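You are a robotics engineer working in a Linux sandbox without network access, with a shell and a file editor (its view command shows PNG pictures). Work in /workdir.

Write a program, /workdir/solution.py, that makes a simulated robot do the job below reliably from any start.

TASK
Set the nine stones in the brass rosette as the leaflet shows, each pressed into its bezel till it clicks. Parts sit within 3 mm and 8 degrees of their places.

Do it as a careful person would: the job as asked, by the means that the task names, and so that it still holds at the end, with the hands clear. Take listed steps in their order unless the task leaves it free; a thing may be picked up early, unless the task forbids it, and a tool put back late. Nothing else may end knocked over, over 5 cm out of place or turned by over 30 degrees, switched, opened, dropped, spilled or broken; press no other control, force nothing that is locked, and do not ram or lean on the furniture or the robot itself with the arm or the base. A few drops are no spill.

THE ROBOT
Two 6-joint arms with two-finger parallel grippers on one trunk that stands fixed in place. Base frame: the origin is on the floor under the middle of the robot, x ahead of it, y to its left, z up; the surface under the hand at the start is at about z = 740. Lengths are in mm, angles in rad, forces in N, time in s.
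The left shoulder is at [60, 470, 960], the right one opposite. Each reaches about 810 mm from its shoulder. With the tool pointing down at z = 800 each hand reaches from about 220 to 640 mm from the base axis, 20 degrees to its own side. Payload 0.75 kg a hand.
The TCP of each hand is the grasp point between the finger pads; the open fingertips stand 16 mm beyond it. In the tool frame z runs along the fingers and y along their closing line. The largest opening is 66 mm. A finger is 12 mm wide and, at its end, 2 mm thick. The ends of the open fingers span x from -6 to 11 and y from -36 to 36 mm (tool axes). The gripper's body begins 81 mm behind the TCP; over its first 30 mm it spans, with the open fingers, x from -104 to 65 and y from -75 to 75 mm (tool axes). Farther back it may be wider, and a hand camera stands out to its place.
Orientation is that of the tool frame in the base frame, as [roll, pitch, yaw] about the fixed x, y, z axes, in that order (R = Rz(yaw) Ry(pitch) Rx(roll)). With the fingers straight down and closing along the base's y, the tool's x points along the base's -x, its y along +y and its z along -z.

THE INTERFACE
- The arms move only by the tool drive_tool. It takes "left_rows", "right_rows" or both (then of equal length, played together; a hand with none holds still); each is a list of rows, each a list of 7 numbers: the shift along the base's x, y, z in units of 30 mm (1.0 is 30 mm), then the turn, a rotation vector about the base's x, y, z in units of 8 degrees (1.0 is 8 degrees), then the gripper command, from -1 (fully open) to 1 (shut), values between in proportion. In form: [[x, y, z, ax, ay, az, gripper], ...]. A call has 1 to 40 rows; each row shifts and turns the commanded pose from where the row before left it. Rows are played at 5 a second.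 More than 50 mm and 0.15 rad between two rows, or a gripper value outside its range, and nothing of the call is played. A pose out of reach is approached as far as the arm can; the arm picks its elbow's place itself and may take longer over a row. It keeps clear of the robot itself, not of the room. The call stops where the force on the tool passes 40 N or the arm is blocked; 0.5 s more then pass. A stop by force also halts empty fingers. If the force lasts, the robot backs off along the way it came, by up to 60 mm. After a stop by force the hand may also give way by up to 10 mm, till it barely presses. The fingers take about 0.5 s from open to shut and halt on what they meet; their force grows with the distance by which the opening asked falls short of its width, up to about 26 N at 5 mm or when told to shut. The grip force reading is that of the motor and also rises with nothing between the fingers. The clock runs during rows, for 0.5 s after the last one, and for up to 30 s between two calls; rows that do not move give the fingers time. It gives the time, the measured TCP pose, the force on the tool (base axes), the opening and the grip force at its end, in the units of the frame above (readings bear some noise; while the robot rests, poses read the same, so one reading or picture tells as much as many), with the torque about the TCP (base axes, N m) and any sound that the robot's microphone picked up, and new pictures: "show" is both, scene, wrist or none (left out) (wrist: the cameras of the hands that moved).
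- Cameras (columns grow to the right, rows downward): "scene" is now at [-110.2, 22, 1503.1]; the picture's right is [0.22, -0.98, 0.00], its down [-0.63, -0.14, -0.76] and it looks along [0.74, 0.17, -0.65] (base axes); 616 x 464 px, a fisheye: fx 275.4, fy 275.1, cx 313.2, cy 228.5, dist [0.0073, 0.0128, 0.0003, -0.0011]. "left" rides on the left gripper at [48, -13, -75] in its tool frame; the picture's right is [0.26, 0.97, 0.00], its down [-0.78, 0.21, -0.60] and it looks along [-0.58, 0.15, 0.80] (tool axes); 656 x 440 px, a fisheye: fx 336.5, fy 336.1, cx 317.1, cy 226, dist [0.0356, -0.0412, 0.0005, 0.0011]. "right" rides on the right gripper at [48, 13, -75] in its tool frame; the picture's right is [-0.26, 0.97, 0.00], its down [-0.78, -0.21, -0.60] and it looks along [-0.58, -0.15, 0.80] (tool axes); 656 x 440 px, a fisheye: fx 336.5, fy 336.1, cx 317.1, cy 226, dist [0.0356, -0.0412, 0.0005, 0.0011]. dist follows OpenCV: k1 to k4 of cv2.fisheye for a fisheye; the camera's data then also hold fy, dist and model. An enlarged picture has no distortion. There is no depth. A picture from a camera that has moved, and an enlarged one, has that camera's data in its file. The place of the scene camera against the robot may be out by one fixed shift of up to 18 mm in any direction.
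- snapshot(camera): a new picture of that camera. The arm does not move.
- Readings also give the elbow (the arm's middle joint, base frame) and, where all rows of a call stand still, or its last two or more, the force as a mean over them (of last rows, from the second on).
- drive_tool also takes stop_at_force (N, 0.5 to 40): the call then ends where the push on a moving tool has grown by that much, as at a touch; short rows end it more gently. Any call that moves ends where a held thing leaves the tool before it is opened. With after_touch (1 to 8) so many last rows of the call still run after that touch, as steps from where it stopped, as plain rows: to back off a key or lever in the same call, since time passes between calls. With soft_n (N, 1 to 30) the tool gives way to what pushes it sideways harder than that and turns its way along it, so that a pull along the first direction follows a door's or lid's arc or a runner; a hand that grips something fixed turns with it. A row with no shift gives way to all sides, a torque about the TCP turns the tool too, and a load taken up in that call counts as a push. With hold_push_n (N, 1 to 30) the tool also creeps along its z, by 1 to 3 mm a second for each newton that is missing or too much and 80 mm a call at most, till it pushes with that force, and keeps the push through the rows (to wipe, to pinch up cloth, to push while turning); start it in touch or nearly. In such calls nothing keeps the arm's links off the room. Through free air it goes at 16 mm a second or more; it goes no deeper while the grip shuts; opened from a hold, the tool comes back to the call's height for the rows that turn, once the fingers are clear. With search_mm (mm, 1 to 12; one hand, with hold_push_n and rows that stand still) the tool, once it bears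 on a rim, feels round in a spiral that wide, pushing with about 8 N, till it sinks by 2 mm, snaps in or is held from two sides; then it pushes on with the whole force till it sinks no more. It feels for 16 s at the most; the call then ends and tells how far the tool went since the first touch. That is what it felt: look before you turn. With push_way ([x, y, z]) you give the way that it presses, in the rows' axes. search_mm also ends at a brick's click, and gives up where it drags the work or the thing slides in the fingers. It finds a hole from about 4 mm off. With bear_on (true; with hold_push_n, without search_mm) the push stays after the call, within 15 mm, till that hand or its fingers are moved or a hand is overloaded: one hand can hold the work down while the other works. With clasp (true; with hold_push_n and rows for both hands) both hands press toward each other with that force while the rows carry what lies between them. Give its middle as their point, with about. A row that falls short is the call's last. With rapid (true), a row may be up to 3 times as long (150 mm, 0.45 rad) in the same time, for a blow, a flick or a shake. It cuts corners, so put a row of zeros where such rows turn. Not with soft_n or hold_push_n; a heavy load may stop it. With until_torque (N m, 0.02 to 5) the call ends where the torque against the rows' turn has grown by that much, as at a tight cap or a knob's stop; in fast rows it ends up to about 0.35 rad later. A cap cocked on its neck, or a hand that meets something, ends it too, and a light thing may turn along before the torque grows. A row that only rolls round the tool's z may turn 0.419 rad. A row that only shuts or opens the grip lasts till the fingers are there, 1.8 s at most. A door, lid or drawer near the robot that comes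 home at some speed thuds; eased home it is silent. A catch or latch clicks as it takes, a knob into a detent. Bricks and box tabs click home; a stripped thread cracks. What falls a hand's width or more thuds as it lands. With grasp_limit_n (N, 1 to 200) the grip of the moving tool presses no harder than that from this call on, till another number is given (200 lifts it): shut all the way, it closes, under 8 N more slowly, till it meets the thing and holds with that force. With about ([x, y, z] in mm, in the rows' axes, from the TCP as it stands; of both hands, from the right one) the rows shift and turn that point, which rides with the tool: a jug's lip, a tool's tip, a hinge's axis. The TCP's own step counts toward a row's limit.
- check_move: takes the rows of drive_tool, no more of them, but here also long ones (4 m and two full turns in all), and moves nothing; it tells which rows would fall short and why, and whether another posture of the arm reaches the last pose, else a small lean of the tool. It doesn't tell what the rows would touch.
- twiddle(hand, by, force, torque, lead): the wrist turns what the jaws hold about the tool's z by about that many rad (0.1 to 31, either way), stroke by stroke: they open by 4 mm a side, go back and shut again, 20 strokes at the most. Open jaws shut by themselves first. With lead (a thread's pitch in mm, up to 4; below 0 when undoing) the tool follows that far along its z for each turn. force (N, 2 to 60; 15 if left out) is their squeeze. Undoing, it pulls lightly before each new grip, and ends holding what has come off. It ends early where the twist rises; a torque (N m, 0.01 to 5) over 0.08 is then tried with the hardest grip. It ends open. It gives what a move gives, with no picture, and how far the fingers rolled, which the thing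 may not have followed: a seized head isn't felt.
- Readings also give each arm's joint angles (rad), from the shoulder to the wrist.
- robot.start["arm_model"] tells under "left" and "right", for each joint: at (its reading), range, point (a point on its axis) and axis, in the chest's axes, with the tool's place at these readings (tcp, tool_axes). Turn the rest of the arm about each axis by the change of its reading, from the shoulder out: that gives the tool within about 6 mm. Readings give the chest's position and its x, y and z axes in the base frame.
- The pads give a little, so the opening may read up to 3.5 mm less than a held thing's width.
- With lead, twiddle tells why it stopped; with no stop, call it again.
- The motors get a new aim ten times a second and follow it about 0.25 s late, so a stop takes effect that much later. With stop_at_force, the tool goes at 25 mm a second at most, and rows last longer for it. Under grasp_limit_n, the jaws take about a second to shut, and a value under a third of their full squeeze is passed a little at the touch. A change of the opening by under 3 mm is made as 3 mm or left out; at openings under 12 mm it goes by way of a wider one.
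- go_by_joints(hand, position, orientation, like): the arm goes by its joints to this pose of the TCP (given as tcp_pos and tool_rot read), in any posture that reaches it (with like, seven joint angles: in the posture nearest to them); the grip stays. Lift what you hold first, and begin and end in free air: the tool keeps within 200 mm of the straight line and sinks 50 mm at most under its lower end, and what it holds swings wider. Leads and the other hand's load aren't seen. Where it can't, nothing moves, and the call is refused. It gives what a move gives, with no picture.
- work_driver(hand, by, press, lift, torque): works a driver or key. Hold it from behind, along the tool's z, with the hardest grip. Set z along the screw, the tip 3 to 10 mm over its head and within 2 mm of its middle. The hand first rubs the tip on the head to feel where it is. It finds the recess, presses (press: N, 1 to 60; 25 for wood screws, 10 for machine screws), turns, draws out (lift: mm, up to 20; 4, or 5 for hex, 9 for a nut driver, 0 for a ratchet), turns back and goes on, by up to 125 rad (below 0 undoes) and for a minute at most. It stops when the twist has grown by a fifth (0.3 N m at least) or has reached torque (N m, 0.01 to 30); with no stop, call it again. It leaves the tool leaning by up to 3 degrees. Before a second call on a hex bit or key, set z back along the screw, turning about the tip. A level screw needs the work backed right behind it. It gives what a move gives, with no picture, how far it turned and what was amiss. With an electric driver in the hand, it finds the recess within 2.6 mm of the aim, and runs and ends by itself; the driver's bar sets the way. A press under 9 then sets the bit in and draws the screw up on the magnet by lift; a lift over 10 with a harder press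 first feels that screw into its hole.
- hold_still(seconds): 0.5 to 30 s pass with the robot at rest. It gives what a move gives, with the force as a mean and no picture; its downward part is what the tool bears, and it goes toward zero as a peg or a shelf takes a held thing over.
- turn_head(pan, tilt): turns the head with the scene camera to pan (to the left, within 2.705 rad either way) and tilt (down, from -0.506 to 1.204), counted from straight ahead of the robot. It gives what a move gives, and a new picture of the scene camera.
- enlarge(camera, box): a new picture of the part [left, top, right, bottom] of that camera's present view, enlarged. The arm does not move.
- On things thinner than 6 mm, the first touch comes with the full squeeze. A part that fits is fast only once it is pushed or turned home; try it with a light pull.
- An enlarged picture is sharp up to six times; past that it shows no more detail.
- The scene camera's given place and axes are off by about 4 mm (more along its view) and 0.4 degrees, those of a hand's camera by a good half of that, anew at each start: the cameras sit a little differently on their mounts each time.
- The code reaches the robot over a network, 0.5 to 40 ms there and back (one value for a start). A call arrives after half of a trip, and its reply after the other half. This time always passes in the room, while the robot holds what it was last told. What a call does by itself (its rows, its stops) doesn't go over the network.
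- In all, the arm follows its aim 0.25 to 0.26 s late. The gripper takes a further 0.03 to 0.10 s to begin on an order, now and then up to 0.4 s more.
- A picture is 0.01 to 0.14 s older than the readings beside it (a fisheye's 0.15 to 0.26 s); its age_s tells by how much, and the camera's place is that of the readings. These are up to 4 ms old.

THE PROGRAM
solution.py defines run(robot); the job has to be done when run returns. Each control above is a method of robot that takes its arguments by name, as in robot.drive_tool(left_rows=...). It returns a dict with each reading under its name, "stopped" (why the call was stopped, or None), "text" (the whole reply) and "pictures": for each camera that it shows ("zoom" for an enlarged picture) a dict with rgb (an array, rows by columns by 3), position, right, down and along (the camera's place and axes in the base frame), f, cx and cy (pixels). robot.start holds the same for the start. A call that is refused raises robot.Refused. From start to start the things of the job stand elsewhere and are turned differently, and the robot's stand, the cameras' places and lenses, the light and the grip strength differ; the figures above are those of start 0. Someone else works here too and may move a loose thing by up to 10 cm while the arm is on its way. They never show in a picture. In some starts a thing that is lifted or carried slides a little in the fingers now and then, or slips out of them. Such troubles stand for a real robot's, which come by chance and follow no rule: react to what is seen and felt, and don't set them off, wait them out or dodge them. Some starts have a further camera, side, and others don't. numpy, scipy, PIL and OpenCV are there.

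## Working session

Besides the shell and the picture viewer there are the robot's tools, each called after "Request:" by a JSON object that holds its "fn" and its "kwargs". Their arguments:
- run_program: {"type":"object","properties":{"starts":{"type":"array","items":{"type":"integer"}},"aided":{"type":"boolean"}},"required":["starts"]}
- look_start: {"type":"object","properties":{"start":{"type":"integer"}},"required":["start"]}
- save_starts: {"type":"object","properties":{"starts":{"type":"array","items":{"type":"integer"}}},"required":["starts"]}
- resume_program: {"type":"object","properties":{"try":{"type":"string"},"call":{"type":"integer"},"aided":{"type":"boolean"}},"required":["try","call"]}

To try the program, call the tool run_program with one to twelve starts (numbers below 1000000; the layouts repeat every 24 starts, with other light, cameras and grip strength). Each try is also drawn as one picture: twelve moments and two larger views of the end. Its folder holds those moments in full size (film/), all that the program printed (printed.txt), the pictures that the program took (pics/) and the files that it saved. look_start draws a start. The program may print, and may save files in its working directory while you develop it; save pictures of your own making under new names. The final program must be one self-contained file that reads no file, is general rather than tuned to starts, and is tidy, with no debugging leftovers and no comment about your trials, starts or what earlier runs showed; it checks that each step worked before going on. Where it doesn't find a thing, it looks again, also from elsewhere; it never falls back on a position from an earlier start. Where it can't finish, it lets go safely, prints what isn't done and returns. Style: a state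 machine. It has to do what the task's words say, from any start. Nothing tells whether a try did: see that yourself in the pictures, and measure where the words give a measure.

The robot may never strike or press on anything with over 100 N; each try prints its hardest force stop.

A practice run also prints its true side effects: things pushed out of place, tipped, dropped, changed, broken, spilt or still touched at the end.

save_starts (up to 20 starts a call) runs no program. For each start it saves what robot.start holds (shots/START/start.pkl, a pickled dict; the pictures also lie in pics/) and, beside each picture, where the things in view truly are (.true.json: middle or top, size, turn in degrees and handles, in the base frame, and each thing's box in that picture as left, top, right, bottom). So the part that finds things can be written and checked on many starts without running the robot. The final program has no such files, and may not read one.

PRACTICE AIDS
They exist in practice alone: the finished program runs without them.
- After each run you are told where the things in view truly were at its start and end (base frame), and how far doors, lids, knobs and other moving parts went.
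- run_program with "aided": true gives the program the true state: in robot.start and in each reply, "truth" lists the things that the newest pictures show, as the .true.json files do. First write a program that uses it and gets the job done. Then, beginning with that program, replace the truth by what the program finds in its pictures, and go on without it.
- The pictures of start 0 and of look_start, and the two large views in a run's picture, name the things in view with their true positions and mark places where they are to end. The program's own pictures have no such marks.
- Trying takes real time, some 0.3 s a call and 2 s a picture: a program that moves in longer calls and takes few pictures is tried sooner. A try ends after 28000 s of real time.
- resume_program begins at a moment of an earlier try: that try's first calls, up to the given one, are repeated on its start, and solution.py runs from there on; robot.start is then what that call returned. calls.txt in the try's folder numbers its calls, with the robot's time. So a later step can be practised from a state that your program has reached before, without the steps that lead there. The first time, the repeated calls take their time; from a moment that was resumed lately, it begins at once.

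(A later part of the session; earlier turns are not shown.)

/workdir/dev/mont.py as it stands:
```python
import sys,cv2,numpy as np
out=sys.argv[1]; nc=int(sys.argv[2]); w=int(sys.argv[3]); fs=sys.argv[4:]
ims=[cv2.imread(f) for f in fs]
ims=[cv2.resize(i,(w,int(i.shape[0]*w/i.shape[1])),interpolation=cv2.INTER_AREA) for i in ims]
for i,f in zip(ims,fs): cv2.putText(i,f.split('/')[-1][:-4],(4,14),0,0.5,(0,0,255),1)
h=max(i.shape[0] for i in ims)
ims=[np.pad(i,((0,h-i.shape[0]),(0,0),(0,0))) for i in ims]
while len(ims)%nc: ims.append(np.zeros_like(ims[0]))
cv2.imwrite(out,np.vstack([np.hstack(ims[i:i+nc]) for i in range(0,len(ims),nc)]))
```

Request:
{"fn": "run_program", "kwargs": {"starts": [6], "aided": true}}

```text
start 6: the program ran to its end; ended at 104 s after 87 calls; force stops 0; side effects: none; picture: runs/006_start6/film.png
truly, at the start (base frame, mm): turquoise drop stone middle [575.0, 224.0, 748.0], turned 142.0 degrees; carnelian square stone middle [231.0, -226.0, 749.0], turned -109.0 degrees; lapis oval stone middle [321.0, -159.0, 749.0], turned -98.0 degrees; jade oblong stone middle [544.0, 108.0, 749.0], turned 114.0 degrees; rose quartz marquise stone middle [596.0, -385.0, 749.0], turned -156.0 degrees; onyx hexagon stone middle [478.0, 94.0, 749.0], turned 43.0 degrees; amethyst trapeze stone middle [389.0, -308.0, 748.0], turned 20.0 degrees; glass eye cabochon middle [368.0, 176.0, 749.0], turned 132.0 degrees; brass rosette middle [520.0, -110.0, 745.0], turned -90.0 degrees
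truly, at the end (base frame, mm): turquoise drop stone middle [575.0, 224.0, 748.0], turned 142.0 degrees; carnelian square stone middle [231.0, -226.0, 749.0], turned -109.0 degrees; lapis oval stone middle [321.0, -159.0, 749.0], turned -98.0 degrees; jade oblong stone middle [544.0, 108.0, 749.0], turned 114.0 degrees; rose quartz marquise stone middle [596.0, -385.0, 749.0], turned -156.0 degrees; onyx hexagon stone middle [478.0, 94.0, 749.0], turned 43.0 degrees; amethyst trapeze stone middle [389.0, -308.0, 748.0], turned 20.0 degrees; glass eye cabochon middle [368.0, 176.0, 749.0], turned 132.0 degrees
```

```bash
cd /workdir; python3 dev/mont.py pics/a.png 7 228 $(ls runs/006_start6/pics/*zoom.png)
```

```text
(no output)
```

View /workdir/pics/a.png

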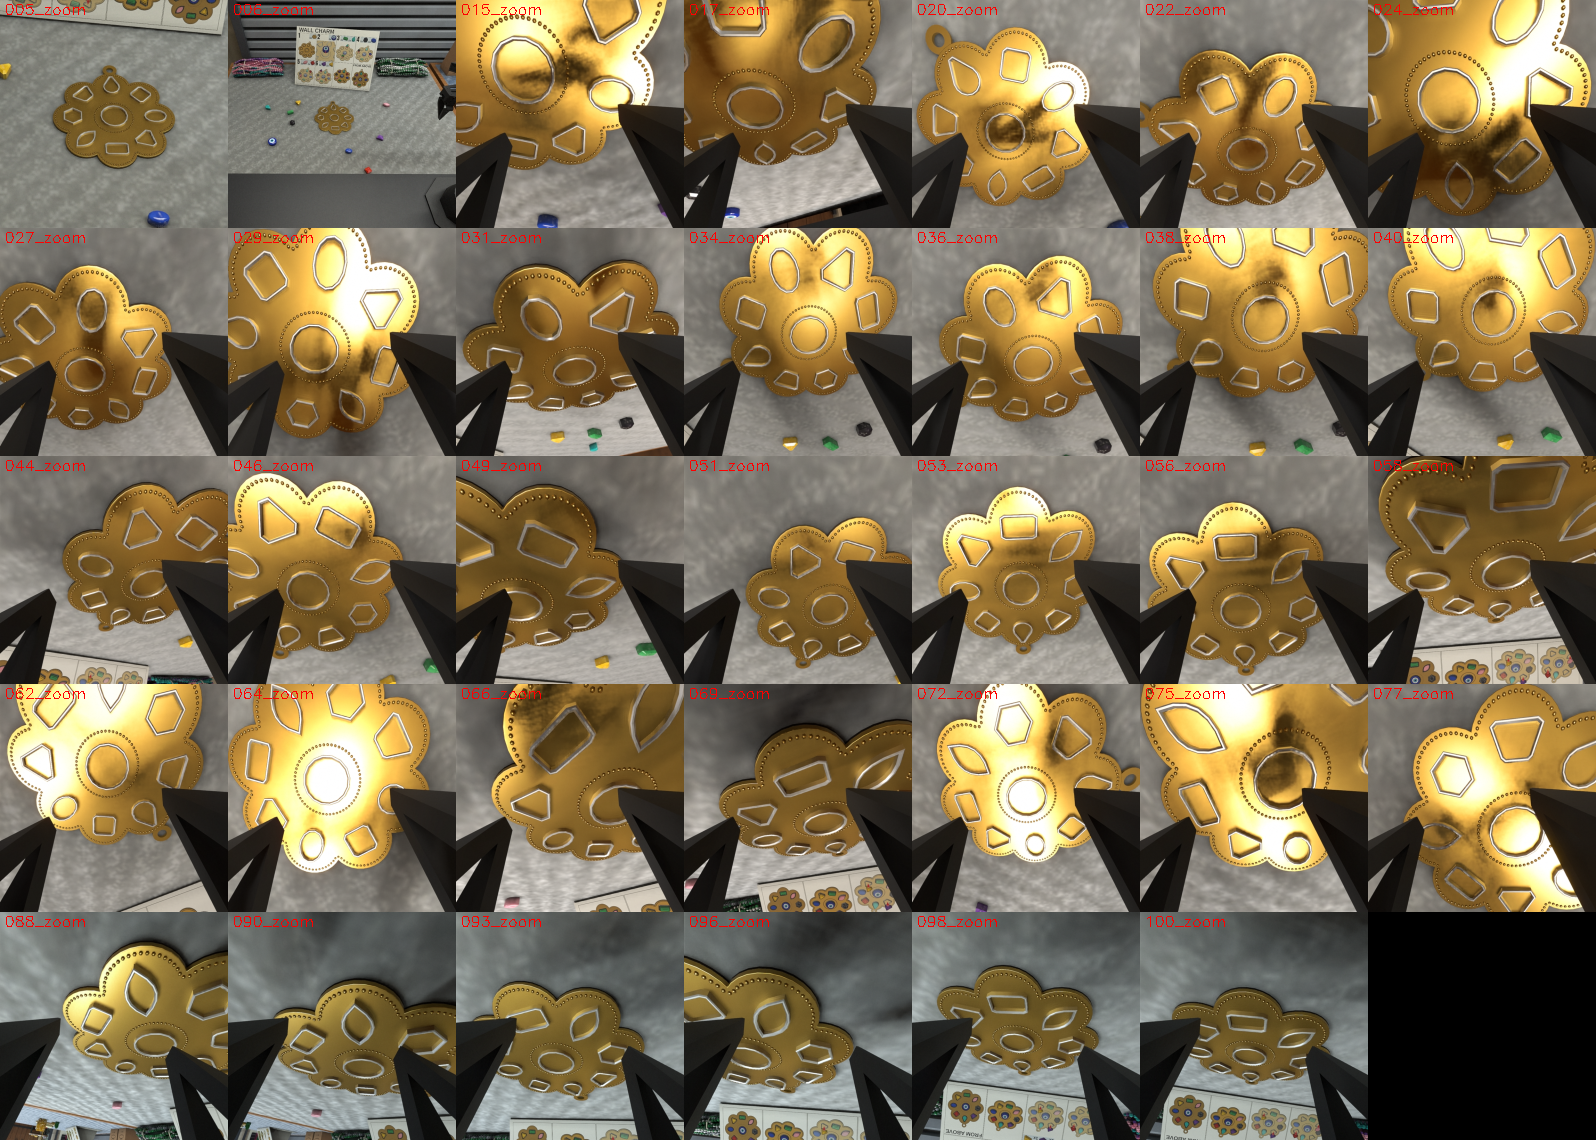

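```bash
cd /workdir; python3 - <<'EOF'
import cv2,numpy as np
a=cv2.imread('runs/006_start6/pics/058_zoom.png')[0:330,20:656]
b=cv2.imread('runs/006_start6/pics/024_zoom.png')[0:400,20:656]
cv2.imwrite('pics/a.png',cv2.resize(np.vstack([a,b]),None,fx=1.8,fy=1.8,interpolation=cv2.INTER_CUBIC))
EOF
```

```text
(no output)
```

View /workdir/pics/a.png

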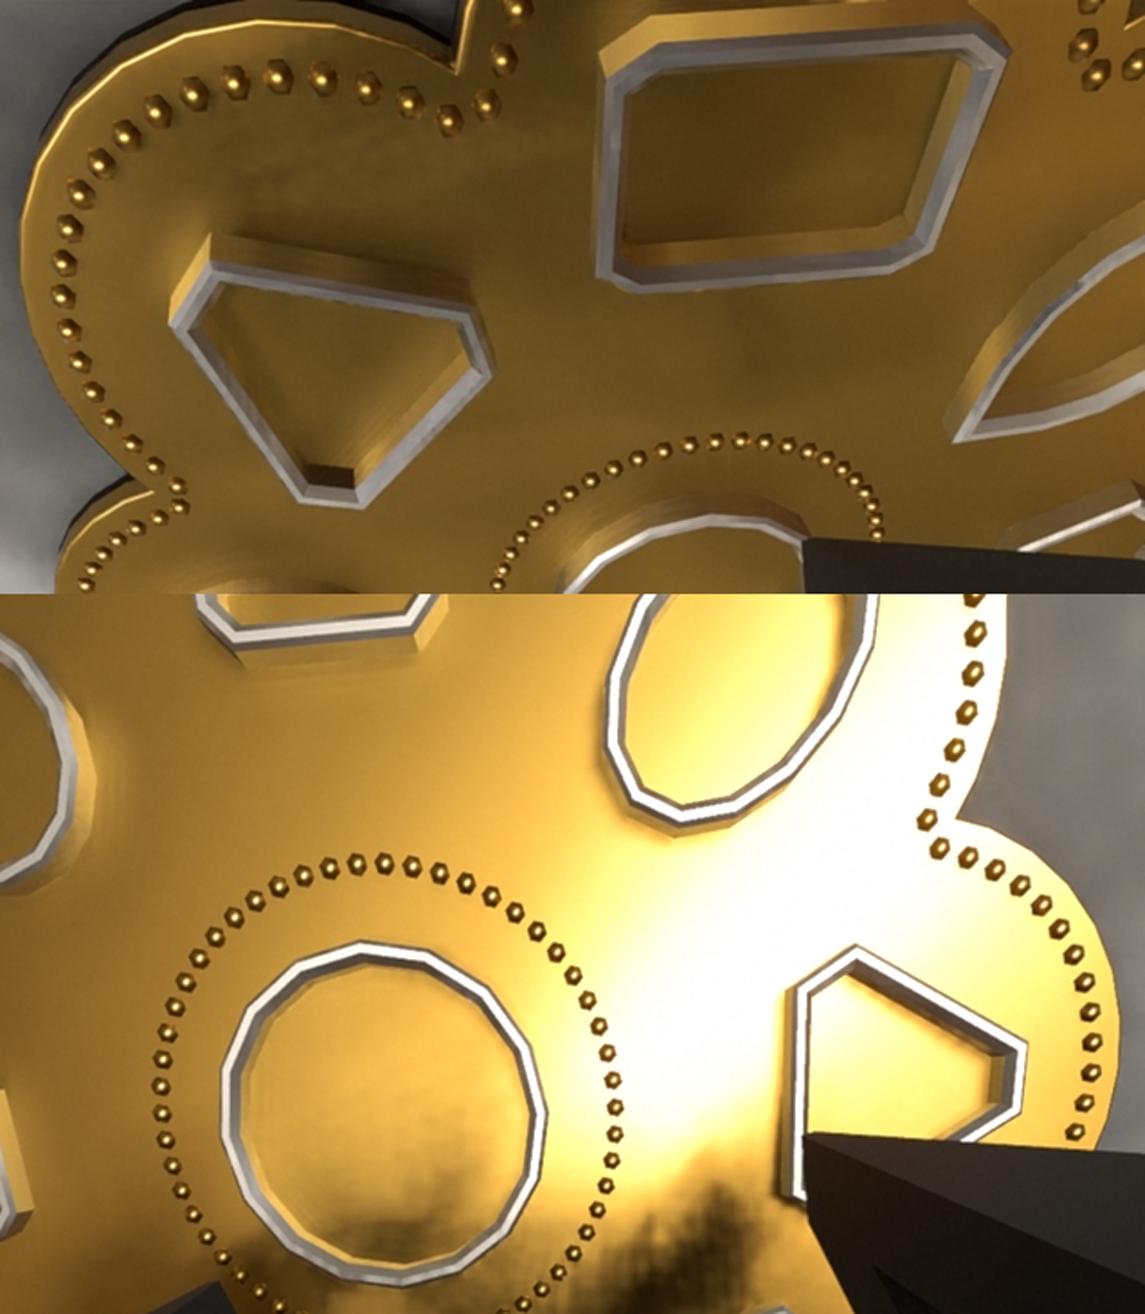

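```bash
cd /workdir; cat > dev/g0.py <<'EOF'
import numpy as np, cv2, pickle
from scipy.spatial.transform import Rotation as Rot
from scipy.ndimage import gaussian_filter1d
def T_(R,p): M=np.eye(4); M[:3,:3]=R; M[:3,3]=p; return M
def inv(M): return T_(M[:3,:3].T,-M[:3,:3].T@M[:3,3])
def tf(M,P): return P@M[:3,:3].T+M[:3,3]
def ex(d): return T_(Rot.from_rotvec(d[3:]).as_matrix(),d[:3])
def lg(M): return np.r_[M[:3,3],Rot.from_matrix(M[:3,:3]).as_rotvec()]
def rz(a): return Rot.from_euler('z',a,degrees=True).as_matrix()
class View:
    def __init__(s,p):
        s.rgb=p['rgb']; s.f=p['f']; s.c=np.array([p['cx'],p['cy']])
        s.cam=T_(Rot.from_matrix(np.array([p['right'],p['down'],p['along']]).T).as_matrix(),p['position'])
        s.img=cv2.GaussianBlur(s.rgb.astype('f'),(0,0),0.7)
        R,G,B=s.img.transpose(2,0,1)
        y=(np.minimum(R,G*1.3)-B)/(R+12)
        s.brass=np.maximum(np.clip(y/0.5,0,1),np.clip((np.minimum(R,G)-225)/25,0,1)).astype('f')
        s.dark=cv2.dilate(cv2.morphologyEx(((s.img.max(2)<60)&(y<0.2)).astype('u1'),cv2.MORPH_OPEN,np.ones((7,7))),np.ones((9,9)))
    def px(s,P): return s.c+s.f*P[...,:2]/P[...,2:]
    def at(s,im,u,b=0): return cv2.remap(im,u[...,0].astype('f'),u[...,1].astype('f'),cv2.INTER_LINEAR,borderMode=cv2.BORDER_CONSTANT,borderValue=b)
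def resample(V,step,margin=0.0):
    P=[];N=[];I=[]
    for i,(a,b) in enumerate(zip(V,np.roll(V,-1,0))):
        L=np.linalg.norm(b-a); n=max(1,int(round((L-2*margin)/step))); d=(b-a)/L
        for t in (np.arange(n)+.5)/n: P.append(a+d*(margin+t*(L-2*margin))); N.append([d[1],-d[0]]); I.append(i)
    return np.array(P),np.array(N),np.array(I)
def ccw(V):
    V=np.array(V,float); a=np.sum(V[:,0]*np.roll(V[:,1],-1)-V[:,1]*np.roll(V[:,0],-1))
    return V if a>0 else V[::-1]
def plate(R0=66,r=32,n=12):
    h=np.pi/8; rn=R0*np.cos(h)+np.sqrt(r*r-(R0*np.sin(h))**2); a=np.arctan2(rn*np.sin(h),rn*np.cos(h)-R0)
    t=np.linspace(-a,a,n+1)[:-1]; L=np.c_[R0+r*np.cos(t),r*np.sin(t)]
    return np.vstack([L@rz(45*k)[:2,:2].T for k in range(8)])
def solve(v,M,P,n,d,w,M0,sig,scale):
    """M: object in camera. P object pts, n image normals, d offsets px"""
    tgt=np.sum(v.px(tf(M,P))*n,1)+d
    for it in range(6):
        C=tf(M,P); r=np.sum(v.px(C)*n,1)-tgt
        g=v.f/C[:,2:]*np.c_[n,-np.sum(n*C[:,:2],1)/C[:,2]]@M[:3,:3]
        J=np.c_[g,np.cross(P,g)]; W=w/(1+(r/scale)**2)**2/scale**2 if it else w/(1+(r/scale/3)**2)/scale**2
        H=J.T@(J*W[:,None])+np.diag(1/sig**2)
        M=M@ex(-np.linalg.solve(H,J.T@(W*r)+lg(inv(M0)@M)/sig**2))
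    return M,r,H
def peak(S,t):
    i=np.clip(S.argmax(1),1,S.shape[1]-2); k=np.arange(len(S)); a,b,c=S[k,i-1],S[k,i],S[k,i+1]
    return t[i]+(t[1]-t[0])*np.clip(0.5*(a-c)/np.minimum(a-2*b+c,-1e-6),-1,1),b
EOF
cat > dev/m1.py <<'EOF'
import sys; sys.path.insert(0,'dev')
from g0 import *
def pp(L): return ccw([((441-y)/3.5,(429-x)/3.5) for x,y in L])
def circ(c,a,b,n): t=np.arange(n)*2*np.pi/n; return np.c_[c[0]+a*np.cos(t),c[1]+b*np.sin(t)]
t=np.radians(np.linspace(60,300,11))
s=np.linspace(-1,1,7)[:-1]; mq=np.r_[np.c_[19.5*s,-9.6*(1-s*s)],np.c_[-19.5*s,9.6*(1-s*s)]]
RIM=[circ((0,0),20.5,20.5,16),circ((0,-66),11.7,16.7,16),circ((0,66),15.3,15.3,6),
 ccw(np.r_[[[88,0]],np.c_[63.5+12.5*np.cos(t),12.5*np.sin(t)]]),
 pp([(600,548),(614,552),(641,645),(630,657),(541,620),(537,605)]),
 pp([(206,289),(273,216),(285,214),(315,276),(315,289),(277,327),(266,327),(206,300)]),
 ccw(np.array([(12.7,10),(10,12.7),(-10,12.7),(-12.7,10),(-12.7,-10),(-10,-12.7),(10,-12.7),(12.7,-10)])@rz(45)[:2,:2].T+[46.7,-46.7]),
 ccw(np.array([(9.7,14),(7,16.7),(-7,16.7),(-9.7,14),(-9.7,-14),(-7,-16.7),(7,-16.7),(9.7,-14)])+[-66,0]),
 ccw(mq@rz(135)[:2,:2].T+[-46.7,46.7])]
PL=plate()
def coarse(v,M):
    g=np.arange(-140,140.); X,Y=np.meshgrid(g,g); C=tf(M,np.stack([X,Y,X*0+5],-1)); u=v.px(C)
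    im=v.at((v.brass*2-1)*(1-v.dark),u)*(C[...,2]>10); best=(-1e9,)
    for a in range(-8,9,2):
        m=np.zeros((220,220),'u1'); cv2.fillPoly(m,[np.int32((PL@rz(a)[:2,:2].T+110)*16)],1,shift=4); m=m.astype('f')
        k=cv2.GaussianBlur(m,(0,0),1)-cv2.GaussianBlur(m,(0,0),6)
        S=cv2.matchTemplate(im.astype('f'),k,cv2.TM_CCORR); _,mx,_,l=cv2.minMaxLoc(S)
        if mx>best[0]: best=(mx,a,l)
    return M@T_(rz(best[1]),[best[2][0]-30,best[2][1]-30,0])
def meas(v,M,P,N,rng,kind):
    u=v.px(tf(M,P)); tg=v.px(tf(M,P+np.c_[-N[:,1],N[:,0],0*N[:,0]]*.1))-u; n=np.c_[tg[:,1],-tg[:,0]]; n/=np.linalg.norm(n,axis=1)[:,None]
    k=np.sum((v.px(tf(M,P+np.c_[N,0*N[:,0]]))-u)*n,1); n*=np.sign(k)[:,None]; k=abs(k)
    t=np.arange(-rng,rng+.01,.5); sc=v.f/tf(M,P)[:,2]
    U=u[:,None]+n[:,None]*t[None,:,None]
    f=lambda o:v.at(v.brass,U+(n*o[:,None])[:,None])
    if kind=='rim':
        hw=1.1*(k+sc)/2; S=(f(hw+1.2)+f(-hw-1.2))/2-(f(hw-1.2)+f(-hw+1.2))/2
    else: S=f(-1.5+0*k)-f(1.5+0*k)
    d,w=peak(S,t); bad=v.at(v.dark,U,1).max(1)>0
    return n,d,np.clip(w-0.1,0,0.4)*~bad
def fit(v,M0):
    M=coarse(v,M0)
    A=[resample(V,2.5,0.5) for V in RIM]; P=np.vstack([a[0] for a in A]); N=np.vstack([a[1] for a in A]); P=np.c_[P,P[:,0]*0+10]
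    Q,NQ,_=resample(PL,3); kq=~((Q[:,0]>90)&(abs(Q[:,1])<12)); Q=Q[kq];NQ=NQ[kq]
    for rng in(25,16,10,6,4,3):
        cam=inv(M)[:3,3]; Q3=np.c_[Q,np.where(np.sum((cam[:2]-Q)*NQ,1)>0,1.2,4.8)]
        a=meas(v,M,P,N,rng,'rim'); b=meas(v,M,Q3,NQ,rng,'pl'); n,d,w=[np.concatenate(z) for z in zip(a,b)]
        M,r,H=solve(v,M,np.r_[P,Q3],n,d,w,M0,np.array([20,20,20,.1,.1,.1]),max(0.7,rng/4))
    return M,np.sum((w>0.05)&(abs(r)<1.5))/max(1,np.sum(w>0.05)),np.sum(w>0.05)
if __name__=='__main__':
    L=pickle.load(open('runs/006_start6/log.pkl','rb')); W=T_(np.eye(3),[510,-110,740]); out=[]
    np.set_printoptions(precision=1,suppress=True,linewidth=160)
    for tag,r in L:
        if tag.startswith('zoom'):
            v=View(r['pictures']['zoom']); M0=inv(v.cam)@W; M,q,n=fit(v,M0); true=W@inv(M)
            print(tag,'%.2f'%q,n,true[:3,3]-v.cam[:3,3],np.degrees(lg(true@inv(v.cam))[3:]))
            out.append((tag,r,M,q))
    pickle.dump(out,open('dev/fits1.pkl','wb'))
EOF
python3 dev/m1.py
```

```text
zoom scene 0.95 496 [ 5.1  0.3 -5.7] [0.  0.  0.2]
zoom scene 1.00 492 [ 7.   0.4 -5.4] [0.  0.1 0.2]
zoom right 0.63 231 [-1.5 -6.5  1.3] [ 2.5 -0.3  1.2]
zoom right 0.79 275 [-2.4 -4.2 -0.3] [ 2.9 -0.1  1.4]
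zoom right 0.73 433 [-1.5 -4.9 -3.9] [0.6 1.3 1.1]
zoom right 0.80 409 [-3.1 -3.9 -1.5] [1.7 0.6 1.4]
zoom right 0.65 248 [-3.8 -4.8 -3.3] [0.3 0.6 1.1]
zoom right 0.86 402 [-3.1 -2.3 -1.5] [1.6 0.6 1.2]
zoom right 0.65 366 [-1.9 -4.7 -4.6] [1.2 2.  1.5]
zoom right 0.81 390 [-1.1 -1.1 -0.3] [ 1.5 -0.6  0.5]
zoom right 0.85 435 [-1.8 -0.8 -2. ] [1.6 0.9 1.6]
zoom right 0.83 425 [-2.3 -0.6 -1.5] [1.7 0.7 1.3]
zoom right 0.82 368 [-2.  -0.8 -1.5] [1.5 1.  1.6]
zoom right 0.77 389 [-1.9 -0.3 -1.5] [1.5 0.9 1.7]
zoom right 0.87 358 [1.  0.1 0.8] [0.9 0.4 0.3]
zoom right 0.78 393 [-1.   1.  -1.2] [1.3 0.9 1.2]
zoom right 0.78 292 [0.8 0.6 1. ] [0.2 0.6 0.3]
zoom right 0.85 383 [-0.2  1.2 -0.4] [1.5 0.9 1. ]
zoom right 0.77 442 [ 0.6  1.3 -0.6] [1.4 1.1 1.3]
zoom right 0.78 421 [ 1.1  1.  -0.3] [1.5 1.2 1. ]
zoom right 0.73 320 [2.5 0.  0.6] [-0.2  1.2 -0.1]
zoom right 0.75 399 [4.  0.6 0.7] [1.3 1.8 1.5]
zoom right 0.63 397 [ 4.9 -3.   1.6] [2.5 0.4 1.2]
zoom right 0.77 267 [ 2.6 -0.9 -0.2] [0.8 1.9 0.6]
zoom right 0.75 331 [ 2.4 -1.5 -0.2] [0.1 1.7 0.2]
zoom right 0.70 446 [ 0.5 -3.9 -0. ] [1.9 0.7 2.1]
zoom right 0.68 242 [ 3.9 -4.2 -0.4] [2.1 1.4 1.1]
zoom right 0.64 328 [ 4.9 -6.3 -1. ] [1.3 0.5 0.8]
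zoom left 0.79 335 [-1.8 -1.4  0. ] [ 0.6 -0.3 -0.2]
zoom left 0.77 339 [-2.2 -2.  -0.6] [ 0.5 -0.4 -0.1]
zoom left 0.89 389 [-1.  -2.1  0.1] [ 0.3 -0.4  0.1]
zoom left 0.74 297 [-0.8 -1.8 -0.3] [ 0.  -0.4 -0.1]
zoom left 0.87 430 [-0.8 -1.7 -1.9] [ 0.1 -0.8 -0.1]
zoom left 0.87 411 [-0.8 -2.   0.5] [ 0.  -0.7  0. ]
```

```bash
cd /workdir; cat > dev/ortho.py <<'EOF'
import sys; sys.path.insert(0,'dev')
from g0 import *
def ortho(F,z,c,half,s,steep=0.75):
    g=(np.arange(2*half*s)+.5)/s-half; Y,X=np.meshgrid(-g,-g); P=np.stack([X+c[0],Y+c[1],X*0+z],-1); acc=[]
    for v,M in F:
        C=tf(M,P); u=v.px(C); cam=inv(M)[:3,3]; d=cam-P; cs=d[...,2]/np.linalg.norm(d,axis=-1)
        im=v.at(v.rgb,u).astype('f'); bad=(v.at(v.dark,u,1)>0)|(cs<steep)|(im.min(2)>235); im[bad]=np.nan; acc.append(im.astype('f2'))
    import warnings; warnings.simplefilter('ignore')
    return np.nan_to_num(np.nanmean(np.array(acc),0,dtype='f')).astype('u1')[:,:,::-1].copy()
if __name__=='__main__':
    F=[(View(r['pictures']['zoom']),M) for tag,r,M,q in pickle.load(open('dev/fits1.pkl','rb'))[2:]]
    cv2.imwrite('pics/a.png',ortho(F,9.7,(0,0),120,6))
EOF
python3 dev/ortho.py
```

```text
(no output)
```

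View /workdir/pics/a.png

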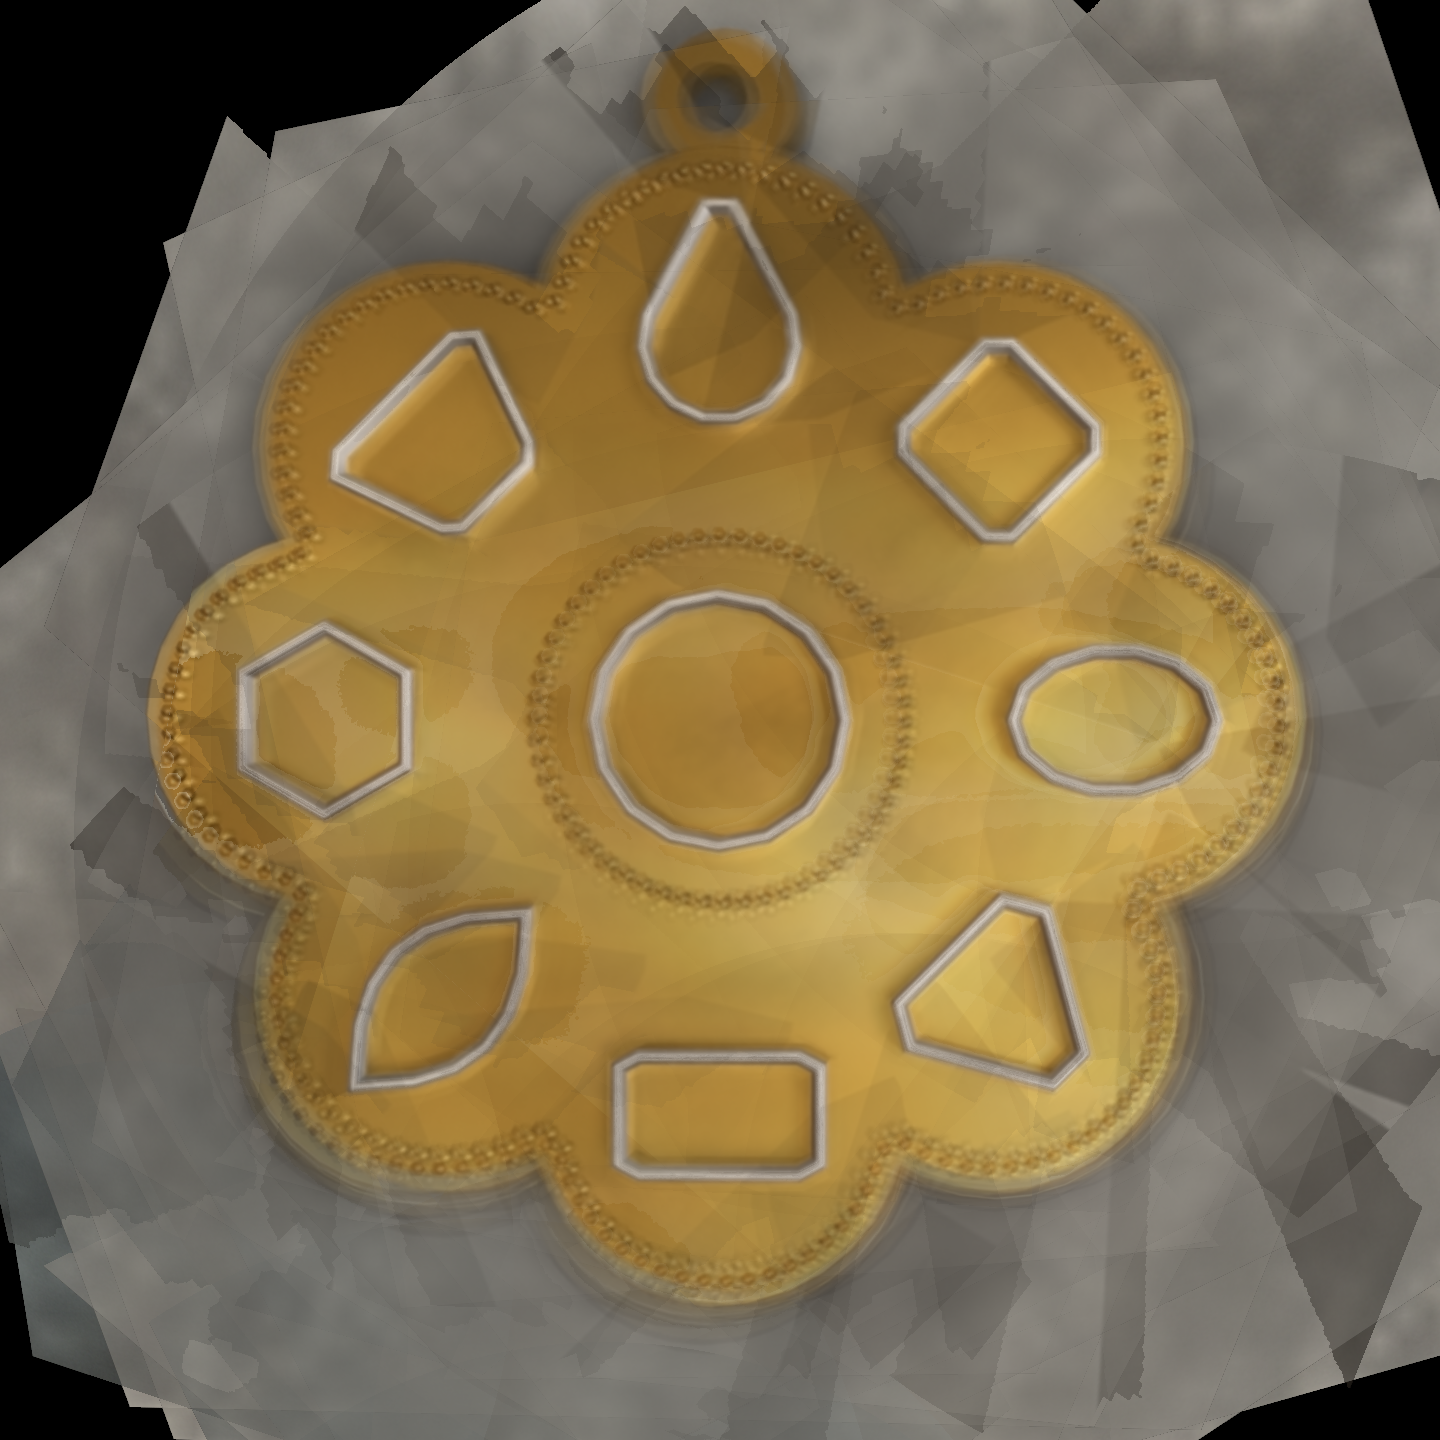

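```bash
cd /workdir; cat > dev/m2.py <<'EOF'
import sys; sys.path.insert(0,'dev')
from g0 import *
np.set_printoptions(precision=2,suppress=True,linewidth=160)
def offset(V,c):
    d=np.roll(V,-1,0)-V; d/=np.linalg.norm(d,axis=1)[:,None]; n=np.c_[d[:,1],-d[:,0]]; m=np.roll(n,1,0)
    return V+c*(n+m)/(1+np.sum(n*m,1))[:,None]
def sym(H):
    H=np.array(H,float); return np.r_[H,(H*[1,-1])[::-1][abs(H[::-1,1])>1e-9]]
def ell(a,b,n): t=np.arange(n)*2*np.pi/n; return np.c_[a*np.cos(t),b*np.sin(t)]
def cutrect(a,b,c): return sym([(a,b-c),(a-c,b),(c-a,b),(-a,b-c)])
P0=dict(eye=[18.7],hexa=[13.5],oval=[15,10],oblong=[8,15,2.2],square=[11,11,2.2],
 tri=[15,3.6,-4.6,14.7,-10.8,11.2],trap=[10,12,7,14.2,-8.3,8.5,-10,6],
 marq=[17,12.5,4.2,6.5,7.4,8.5],drop=[17,1.2,-3.7,11,1.1],
 sec=[1.3,1.0,0.4,0.7,1.1,0.5],plate=[32,5,1])
ANG=dict(eye=None,drop=0,trap=45,hexa=90,marq=135,oblong=180,tri=225,oval=270,square=315)
def shapes(p):
    S={}
    S['eye']=ell(p['eye'][0],p['eye'][0],16); S['hexa']=ell(p['hexa'][0],p['hexa'][0],6)@rz(30)[:2,:2].T
    S['oval']=ell(*p['oval'],16); S['oblong']=cutrect(*p['oblong']); S['square']=cutrect(*p['square'])
    S['tri']=sym(np.reshape(p['tri'],(-1,2))); S['trap']=sym(np.reshape(p['trap'],(-1,2)))
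    m=p['marq']; S['marq']=sym([(m[0],0),(m[1],m[2]),(m[3],m[4]),(0,m[5]),(-m[3],m[4]),(-m[1],m[2]),(-m[0],0)])
    d=p['drop']; t=np.linspace(d[4],np.pi,6); S['drop']=sym(np.r_[[d[:2]],np.c_[d[2]+d[3]*np.cos(t),np.round(d[3]*np.sin(t),12)]])
    return S
def place(k,V): return V if ANG[k] is None else (V+[66,0])@rz(ANG[k])[:2,:2].T
C=1.85
def counts(V,step): return [max(1,int(round(np.linalg.norm(b-a)/step))) for a,b in zip(V,np.roll(V,-1,0))]
def samp(V,cnt):
    i=np.repeat(np.arange(len(V)),cnt); t=np.concatenate([(np.arange(n)+.5)/n for n in cnt]); d=np.roll(V,-1,0)-V
    n=d/np.linalg.norm(d,axis=1)[:,None]; return V[i]+d[i]*t[:,None],np.c_[n[:,1],-n[:,0]][i]
CN={k:counts(offset(V,C),2) for k,V in shapes(P0).items()}; CP=counts(plate(),3)
def model(p):
    A=[samp(place(k,offset(V,C)),CN[k]) for k,V in shapes(p).items()]; P=np.vstack([a[0] for a in A]); N=np.vstack([a[1] for a in A])
    s=p['sec']; cs=np.array([(-s[0],-s[1]),(-s[2],0),(s[3],0),(s[4],-s[5])])
    X=np.concatenate([P[:,None]+N[:,None]*cs[None,:,:1],np.broadcast_to(10+cs[None,:,1:],(len(P),4,1))],2)
    Q,NQ=samp(plate(66,p['plate'][0]),CP); z=np.array(p['plate'])[[1,1,2,2]]
    Y=np.concatenate([np.repeat(Q[:,None],4,1),np.broadcast_to(z[None,:,None],(len(Q),4,1))],2)
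    return np.r_[X,X,Y],np.r_[N,-N,NQ],np.r_[np.ones(2*len(P)),-np.ones(len(Q))]
def predict(v,M,X,N):
    c=X.mean(1); u=v.px(tf(M,c)); tg=v.px(tf(M,c+np.c_[-N[:,1],N[:,0],0*N[:,0]]*.1))-u; n=np.c_[tg[:,1],-tg[:,0]]; n/=np.linalg.norm(n,axis=1)[:,None]
    n*=np.sign(np.sum((v.px(tf(M,c+np.c_[N,0*N[:,0]]))-u)*n,1))[:,None]
    j=np.einsum('nkj,nj->nk',v.px(tf(M,X)),n).argmax(1); return j,n
def meas(v,M,X,N,sg,rng):
    j,n=predict(v,M,X,N); P=X[np.arange(len(X)),j]; u=v.px(tf(M,P)); t=np.arange(-rng,rng+.01,.5); U=u[:,None]+n[:,None]*t[None,:,None]
    S=(v.at(v.brass,U+n[:,None])-v.at(v.brass,U-n[:,None]))*sg[:,None]; d,w=peak(S,t)
    w=np.clip(w-0.15,0,0.3)*(v.at(v.dark,U,1).max(1)==0)*~((P[:,0]>90)&(abs(P[:,1])<13))*(abs(d)<rng-.3)
    return j,P,n,d,w
if __name__=='__main__':
    F=[[View(r['pictures']['zoom']),M] for tag,r,M,q in pickle.load(open('dev/fits1.pkl','rb'))[2:]]
    keys=list(P0); flat=lambda p:np.concatenate([p[k] for k in keys]).astype(float)
    def unflat(x): return dict(zip(keys,np.split(x,np.cumsum([len(P0[k]) for k in keys])[:-1])))
    x=flat(P0)
    for it,rng in enumerate((5,5,4,4,3,3,2.5,2.5,2.5,2.5)):
        X,N,sg=model(unflat(x)); dX=np.array([(model(unflat(x+1e-3*e))[0]-X)/1e-3 for e in np.eye(len(x))])
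        H=np.eye(len(x))*1.0; b=np.zeros(len(x)); rr=[]
        for f in F:
            v,M=f; j,P,n,d,w=meas(v,M,X,N,sg,rng); sc=max(.6,rng/4)
            M,r,_=solve(v,M,P,n,d,w,M,np.array([20,20,20,.1,.1,.1]),sc); f[1]=M
            Cc=tf(M,P); g=v.f/Cc[:,2:]*np.c_[n,-np.sum(n*Cc[:,:2],1)/Cc[:,2]]@M[:3,:3]; J=np.c_[g,np.cross(P,g)]
            K=np.einsum('pnj,nj->np',dX[:,np.arange(len(P)),j],g); W=w/(1+(r/sc)**2)
            K=K-J@np.linalg.solve(J.T@(J*W[:,None]),J.T@(K*W[:,None])); H+=K.T@(K*W[:,None]); b+=K.T@(W*r); rr.append(r[w>0])
        x=x-np.linalg.solve(H,b); rr=np.concatenate(rr); print(it,np.median(abs(rr)),np.mean(abs(rr)<1))
    for k,val in unflat(x).items(): print(k,val)
    pickle.dump((unflat(x),[f[1] for f in F]),open('dev/fits2.pkl','wb'))
    from ortho import ortho
    a=ortho(F,9.8,(0,0),90,8,0.8)
    for k,V in shapes(unflat(x)).items():
        for q in place(k,offset(V,C)): cv2.circle(a,(int((90-q[1])*8),int((90-q[0])*8)),2,(0,0,255),-1)
    cv2.imwrite('pics/a.png',a); cv2.imwrite('pics/b.png',ortho(F,5.5,(0,0),100,7,0.7))
EOF
python3 dev/m2.py
```

```text
0 0.729656889546078 0.6127078430616103
1 0.4664983034874126 0.7446768060836502
2 0.37513208064927994 0.8199832329852907
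3 0.35029667449862245 0.8427043282957097
4 0.31784279552166694 0.8808885484488702
5 0.31970871444872273 0.8831248326255786
6 0.3115890725326551 0.8973967478433468
7 0.3112478985196958 0.8989656093744036
8 0.3123171195477994 0.8998854961832061
9 0.3109051673663217 0.8999465771197436
eye [18.04]
hexa [12.41]
oval [13.97  9.  ]
oblong [ 7.02 14.08  0.91]
square [10.02 10.07  1.42]
tri [13.49  2.11 -4.94 12.76 -8.53 10.7 ]
trap [  8.03  12.54   7.3   13.4   -9.1    7.65 -10.07   6.58]
marq [16.02 11.17  4.17  5.55  7.06  8.03]
drop [17.19  0.73 -2.76 10.04  1.26]
sec [ 0.18  1.92 -0.49  1.6   1.93  1.16]
plate [32.06  4.54  0.76]
```

View /workdir/pics/a.png

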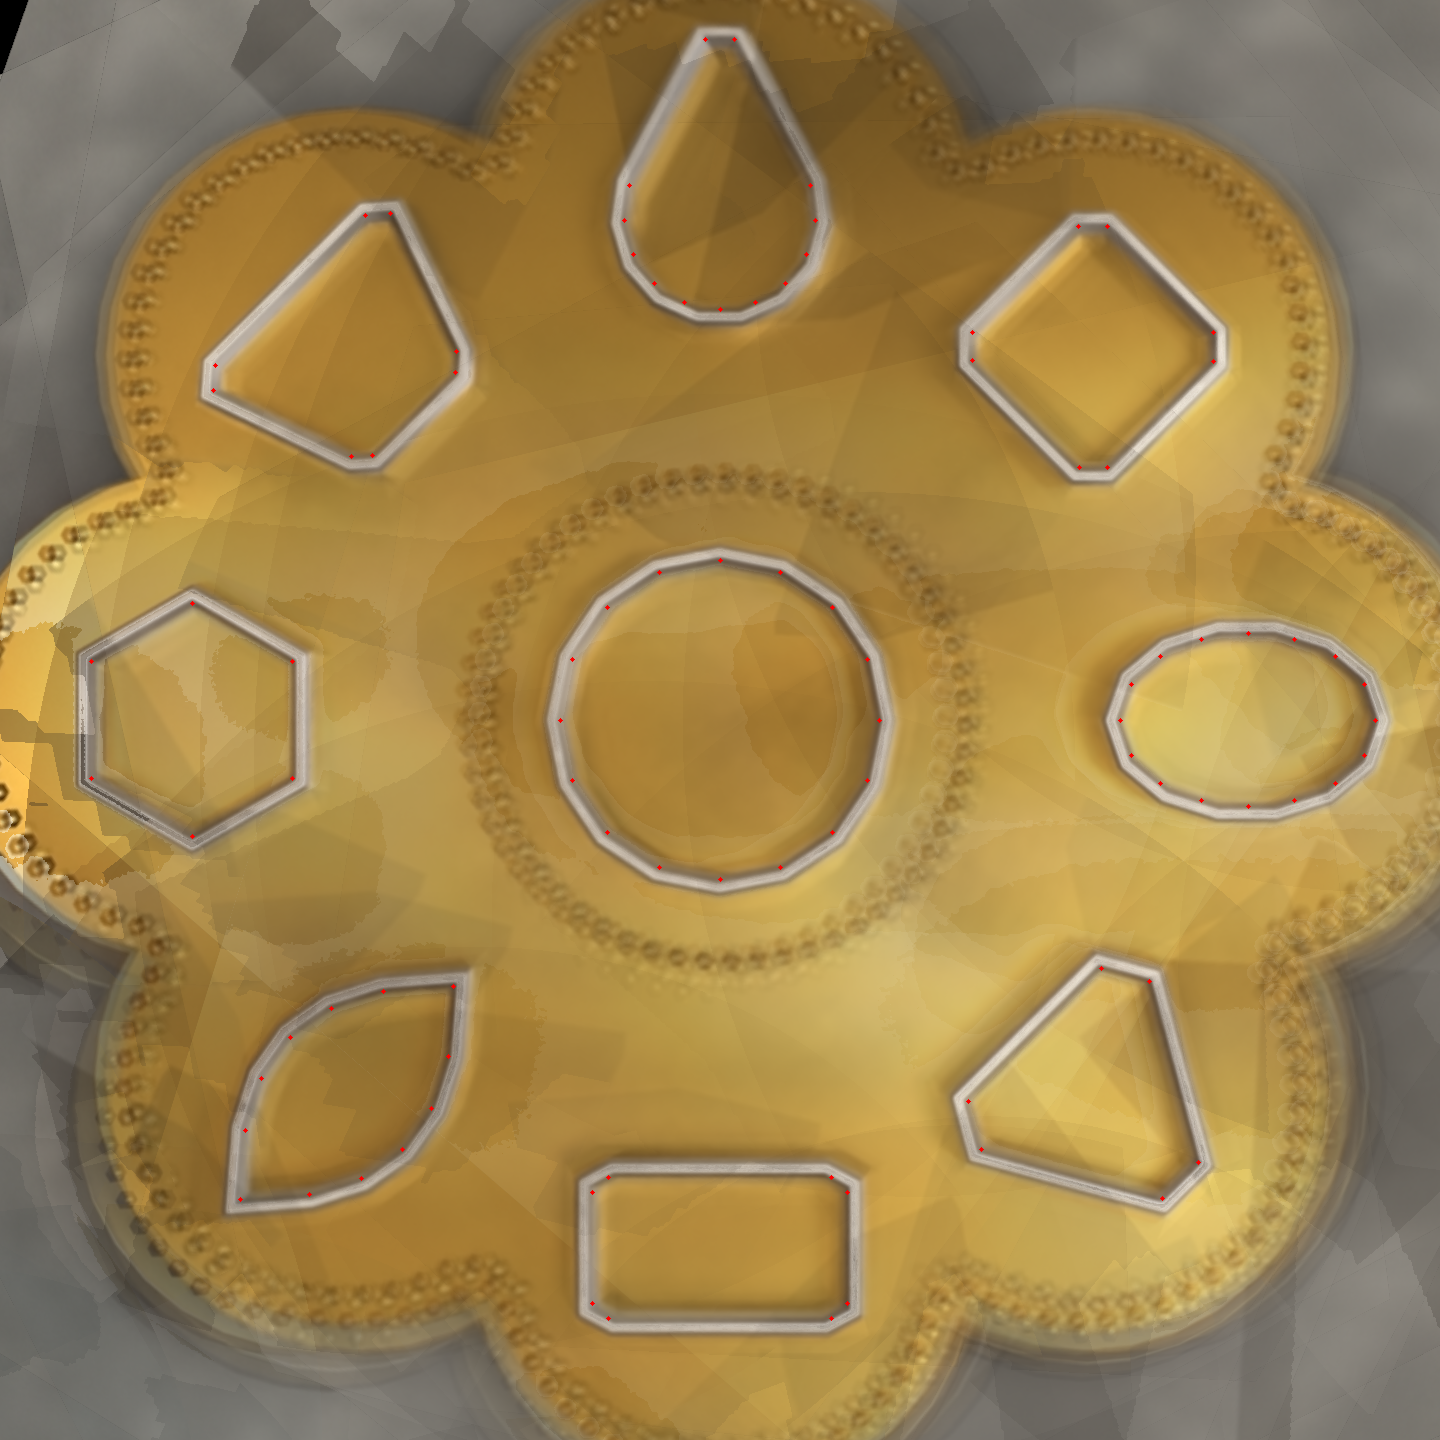

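```bash
cd /workdir; python3 - <<'EOF'
import re
s=open('dev/m2.py').read()
s=s.replace("def cutrect(a,b,c): return sym([(a,b-c),(a-c,b),(c-a,b),(-a,b-c)])","def cutrect(a,b,c,d): return sym([(a,b-d),(a-c,b),(c-a,b),(-a,b-d)])")
a=s.index("P0=dict"); b=s.index("ANG=")
s=s[:a]+"""P0=dict(eye=[19.0],hexa=[13.56],oval=[15,10],oblong=[15,1.4,2.2],square=[11,11,2.,2.],
 tri=[14.5,2.7,-4.9,13.9,-9.5,11.3],trap=[9,12.9,7.5,14.5,-9.7,8.5,-11,7],
 marq=[17.3,11.7,5,5.8,8,9],drop=[18.2,1.3,1.5,10.2,-2.9,11,-7.5,10,-11.5,6.9,-13.7,2.5],
 sec=[1.0,1.9,0.35,0.75,1.1,1.15],plate=[32,4.5,.8])
"""+s[b:]
s=s.replace("cutrect(*p['oblong'])","cutrect(8,*p['oblong'])").replace("d=p['drop']; t=np.linspace(d[4],np.pi,6); S['drop']=sym(np.r_[[d[:2]],np.c_[d[2]+d[3]*np.cos(t),np.round(d[3]*np.sin(t),12)]])","S['drop']=sym(np.reshape(p['drop'],(-1,2)))").replace("C=1.85","C=1.7")
s=s.replace("ortho(F,5.5,(0,0),100,7,0.7)","ortho(F,5.2,(20,20),90,7,0.7)")
open('dev/m2.py','w').write(s)
EOF
python3 dev/m2.py | tail -12; python3 -c "
import cv2,numpy as np
a=cv2.imread('pics/a.png')[0:500,470:970]; b=cv2.imread('pics/b.png')[0:1000,0:1000]
cv2.imwrite('pics/a.png',np.hstack([np.vstack([a,cv2.imread('pics/a.png')[900:1400,150:650]]),b]))"
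```

```text
9 0.3028905749053905 0.9029949436017114
eye [19.03]
hexa [13.53]
oval [14.99  9.99]
oblong [15.04  1.17  2.15]
square [10.99 11.03  1.96  2.01]
tri [14.46  2.66 -4.94 13.88 -9.5  11.24]
trap [  9.    12.9    7.59  14.54  -9.66   8.49 -11.03   6.96]
marq [17.49 11.71  4.99  5.84  8.    9.02]
drop [ 18.15   1.27   0.99  10.39  -3.55  10.98  -8.18   9.62 -11.63   6.61 -13.58   2.31]
sec [0.98 1.9  0.38 0.83 1.09 1.13]
plate [32.06  4.58  0.84]
```

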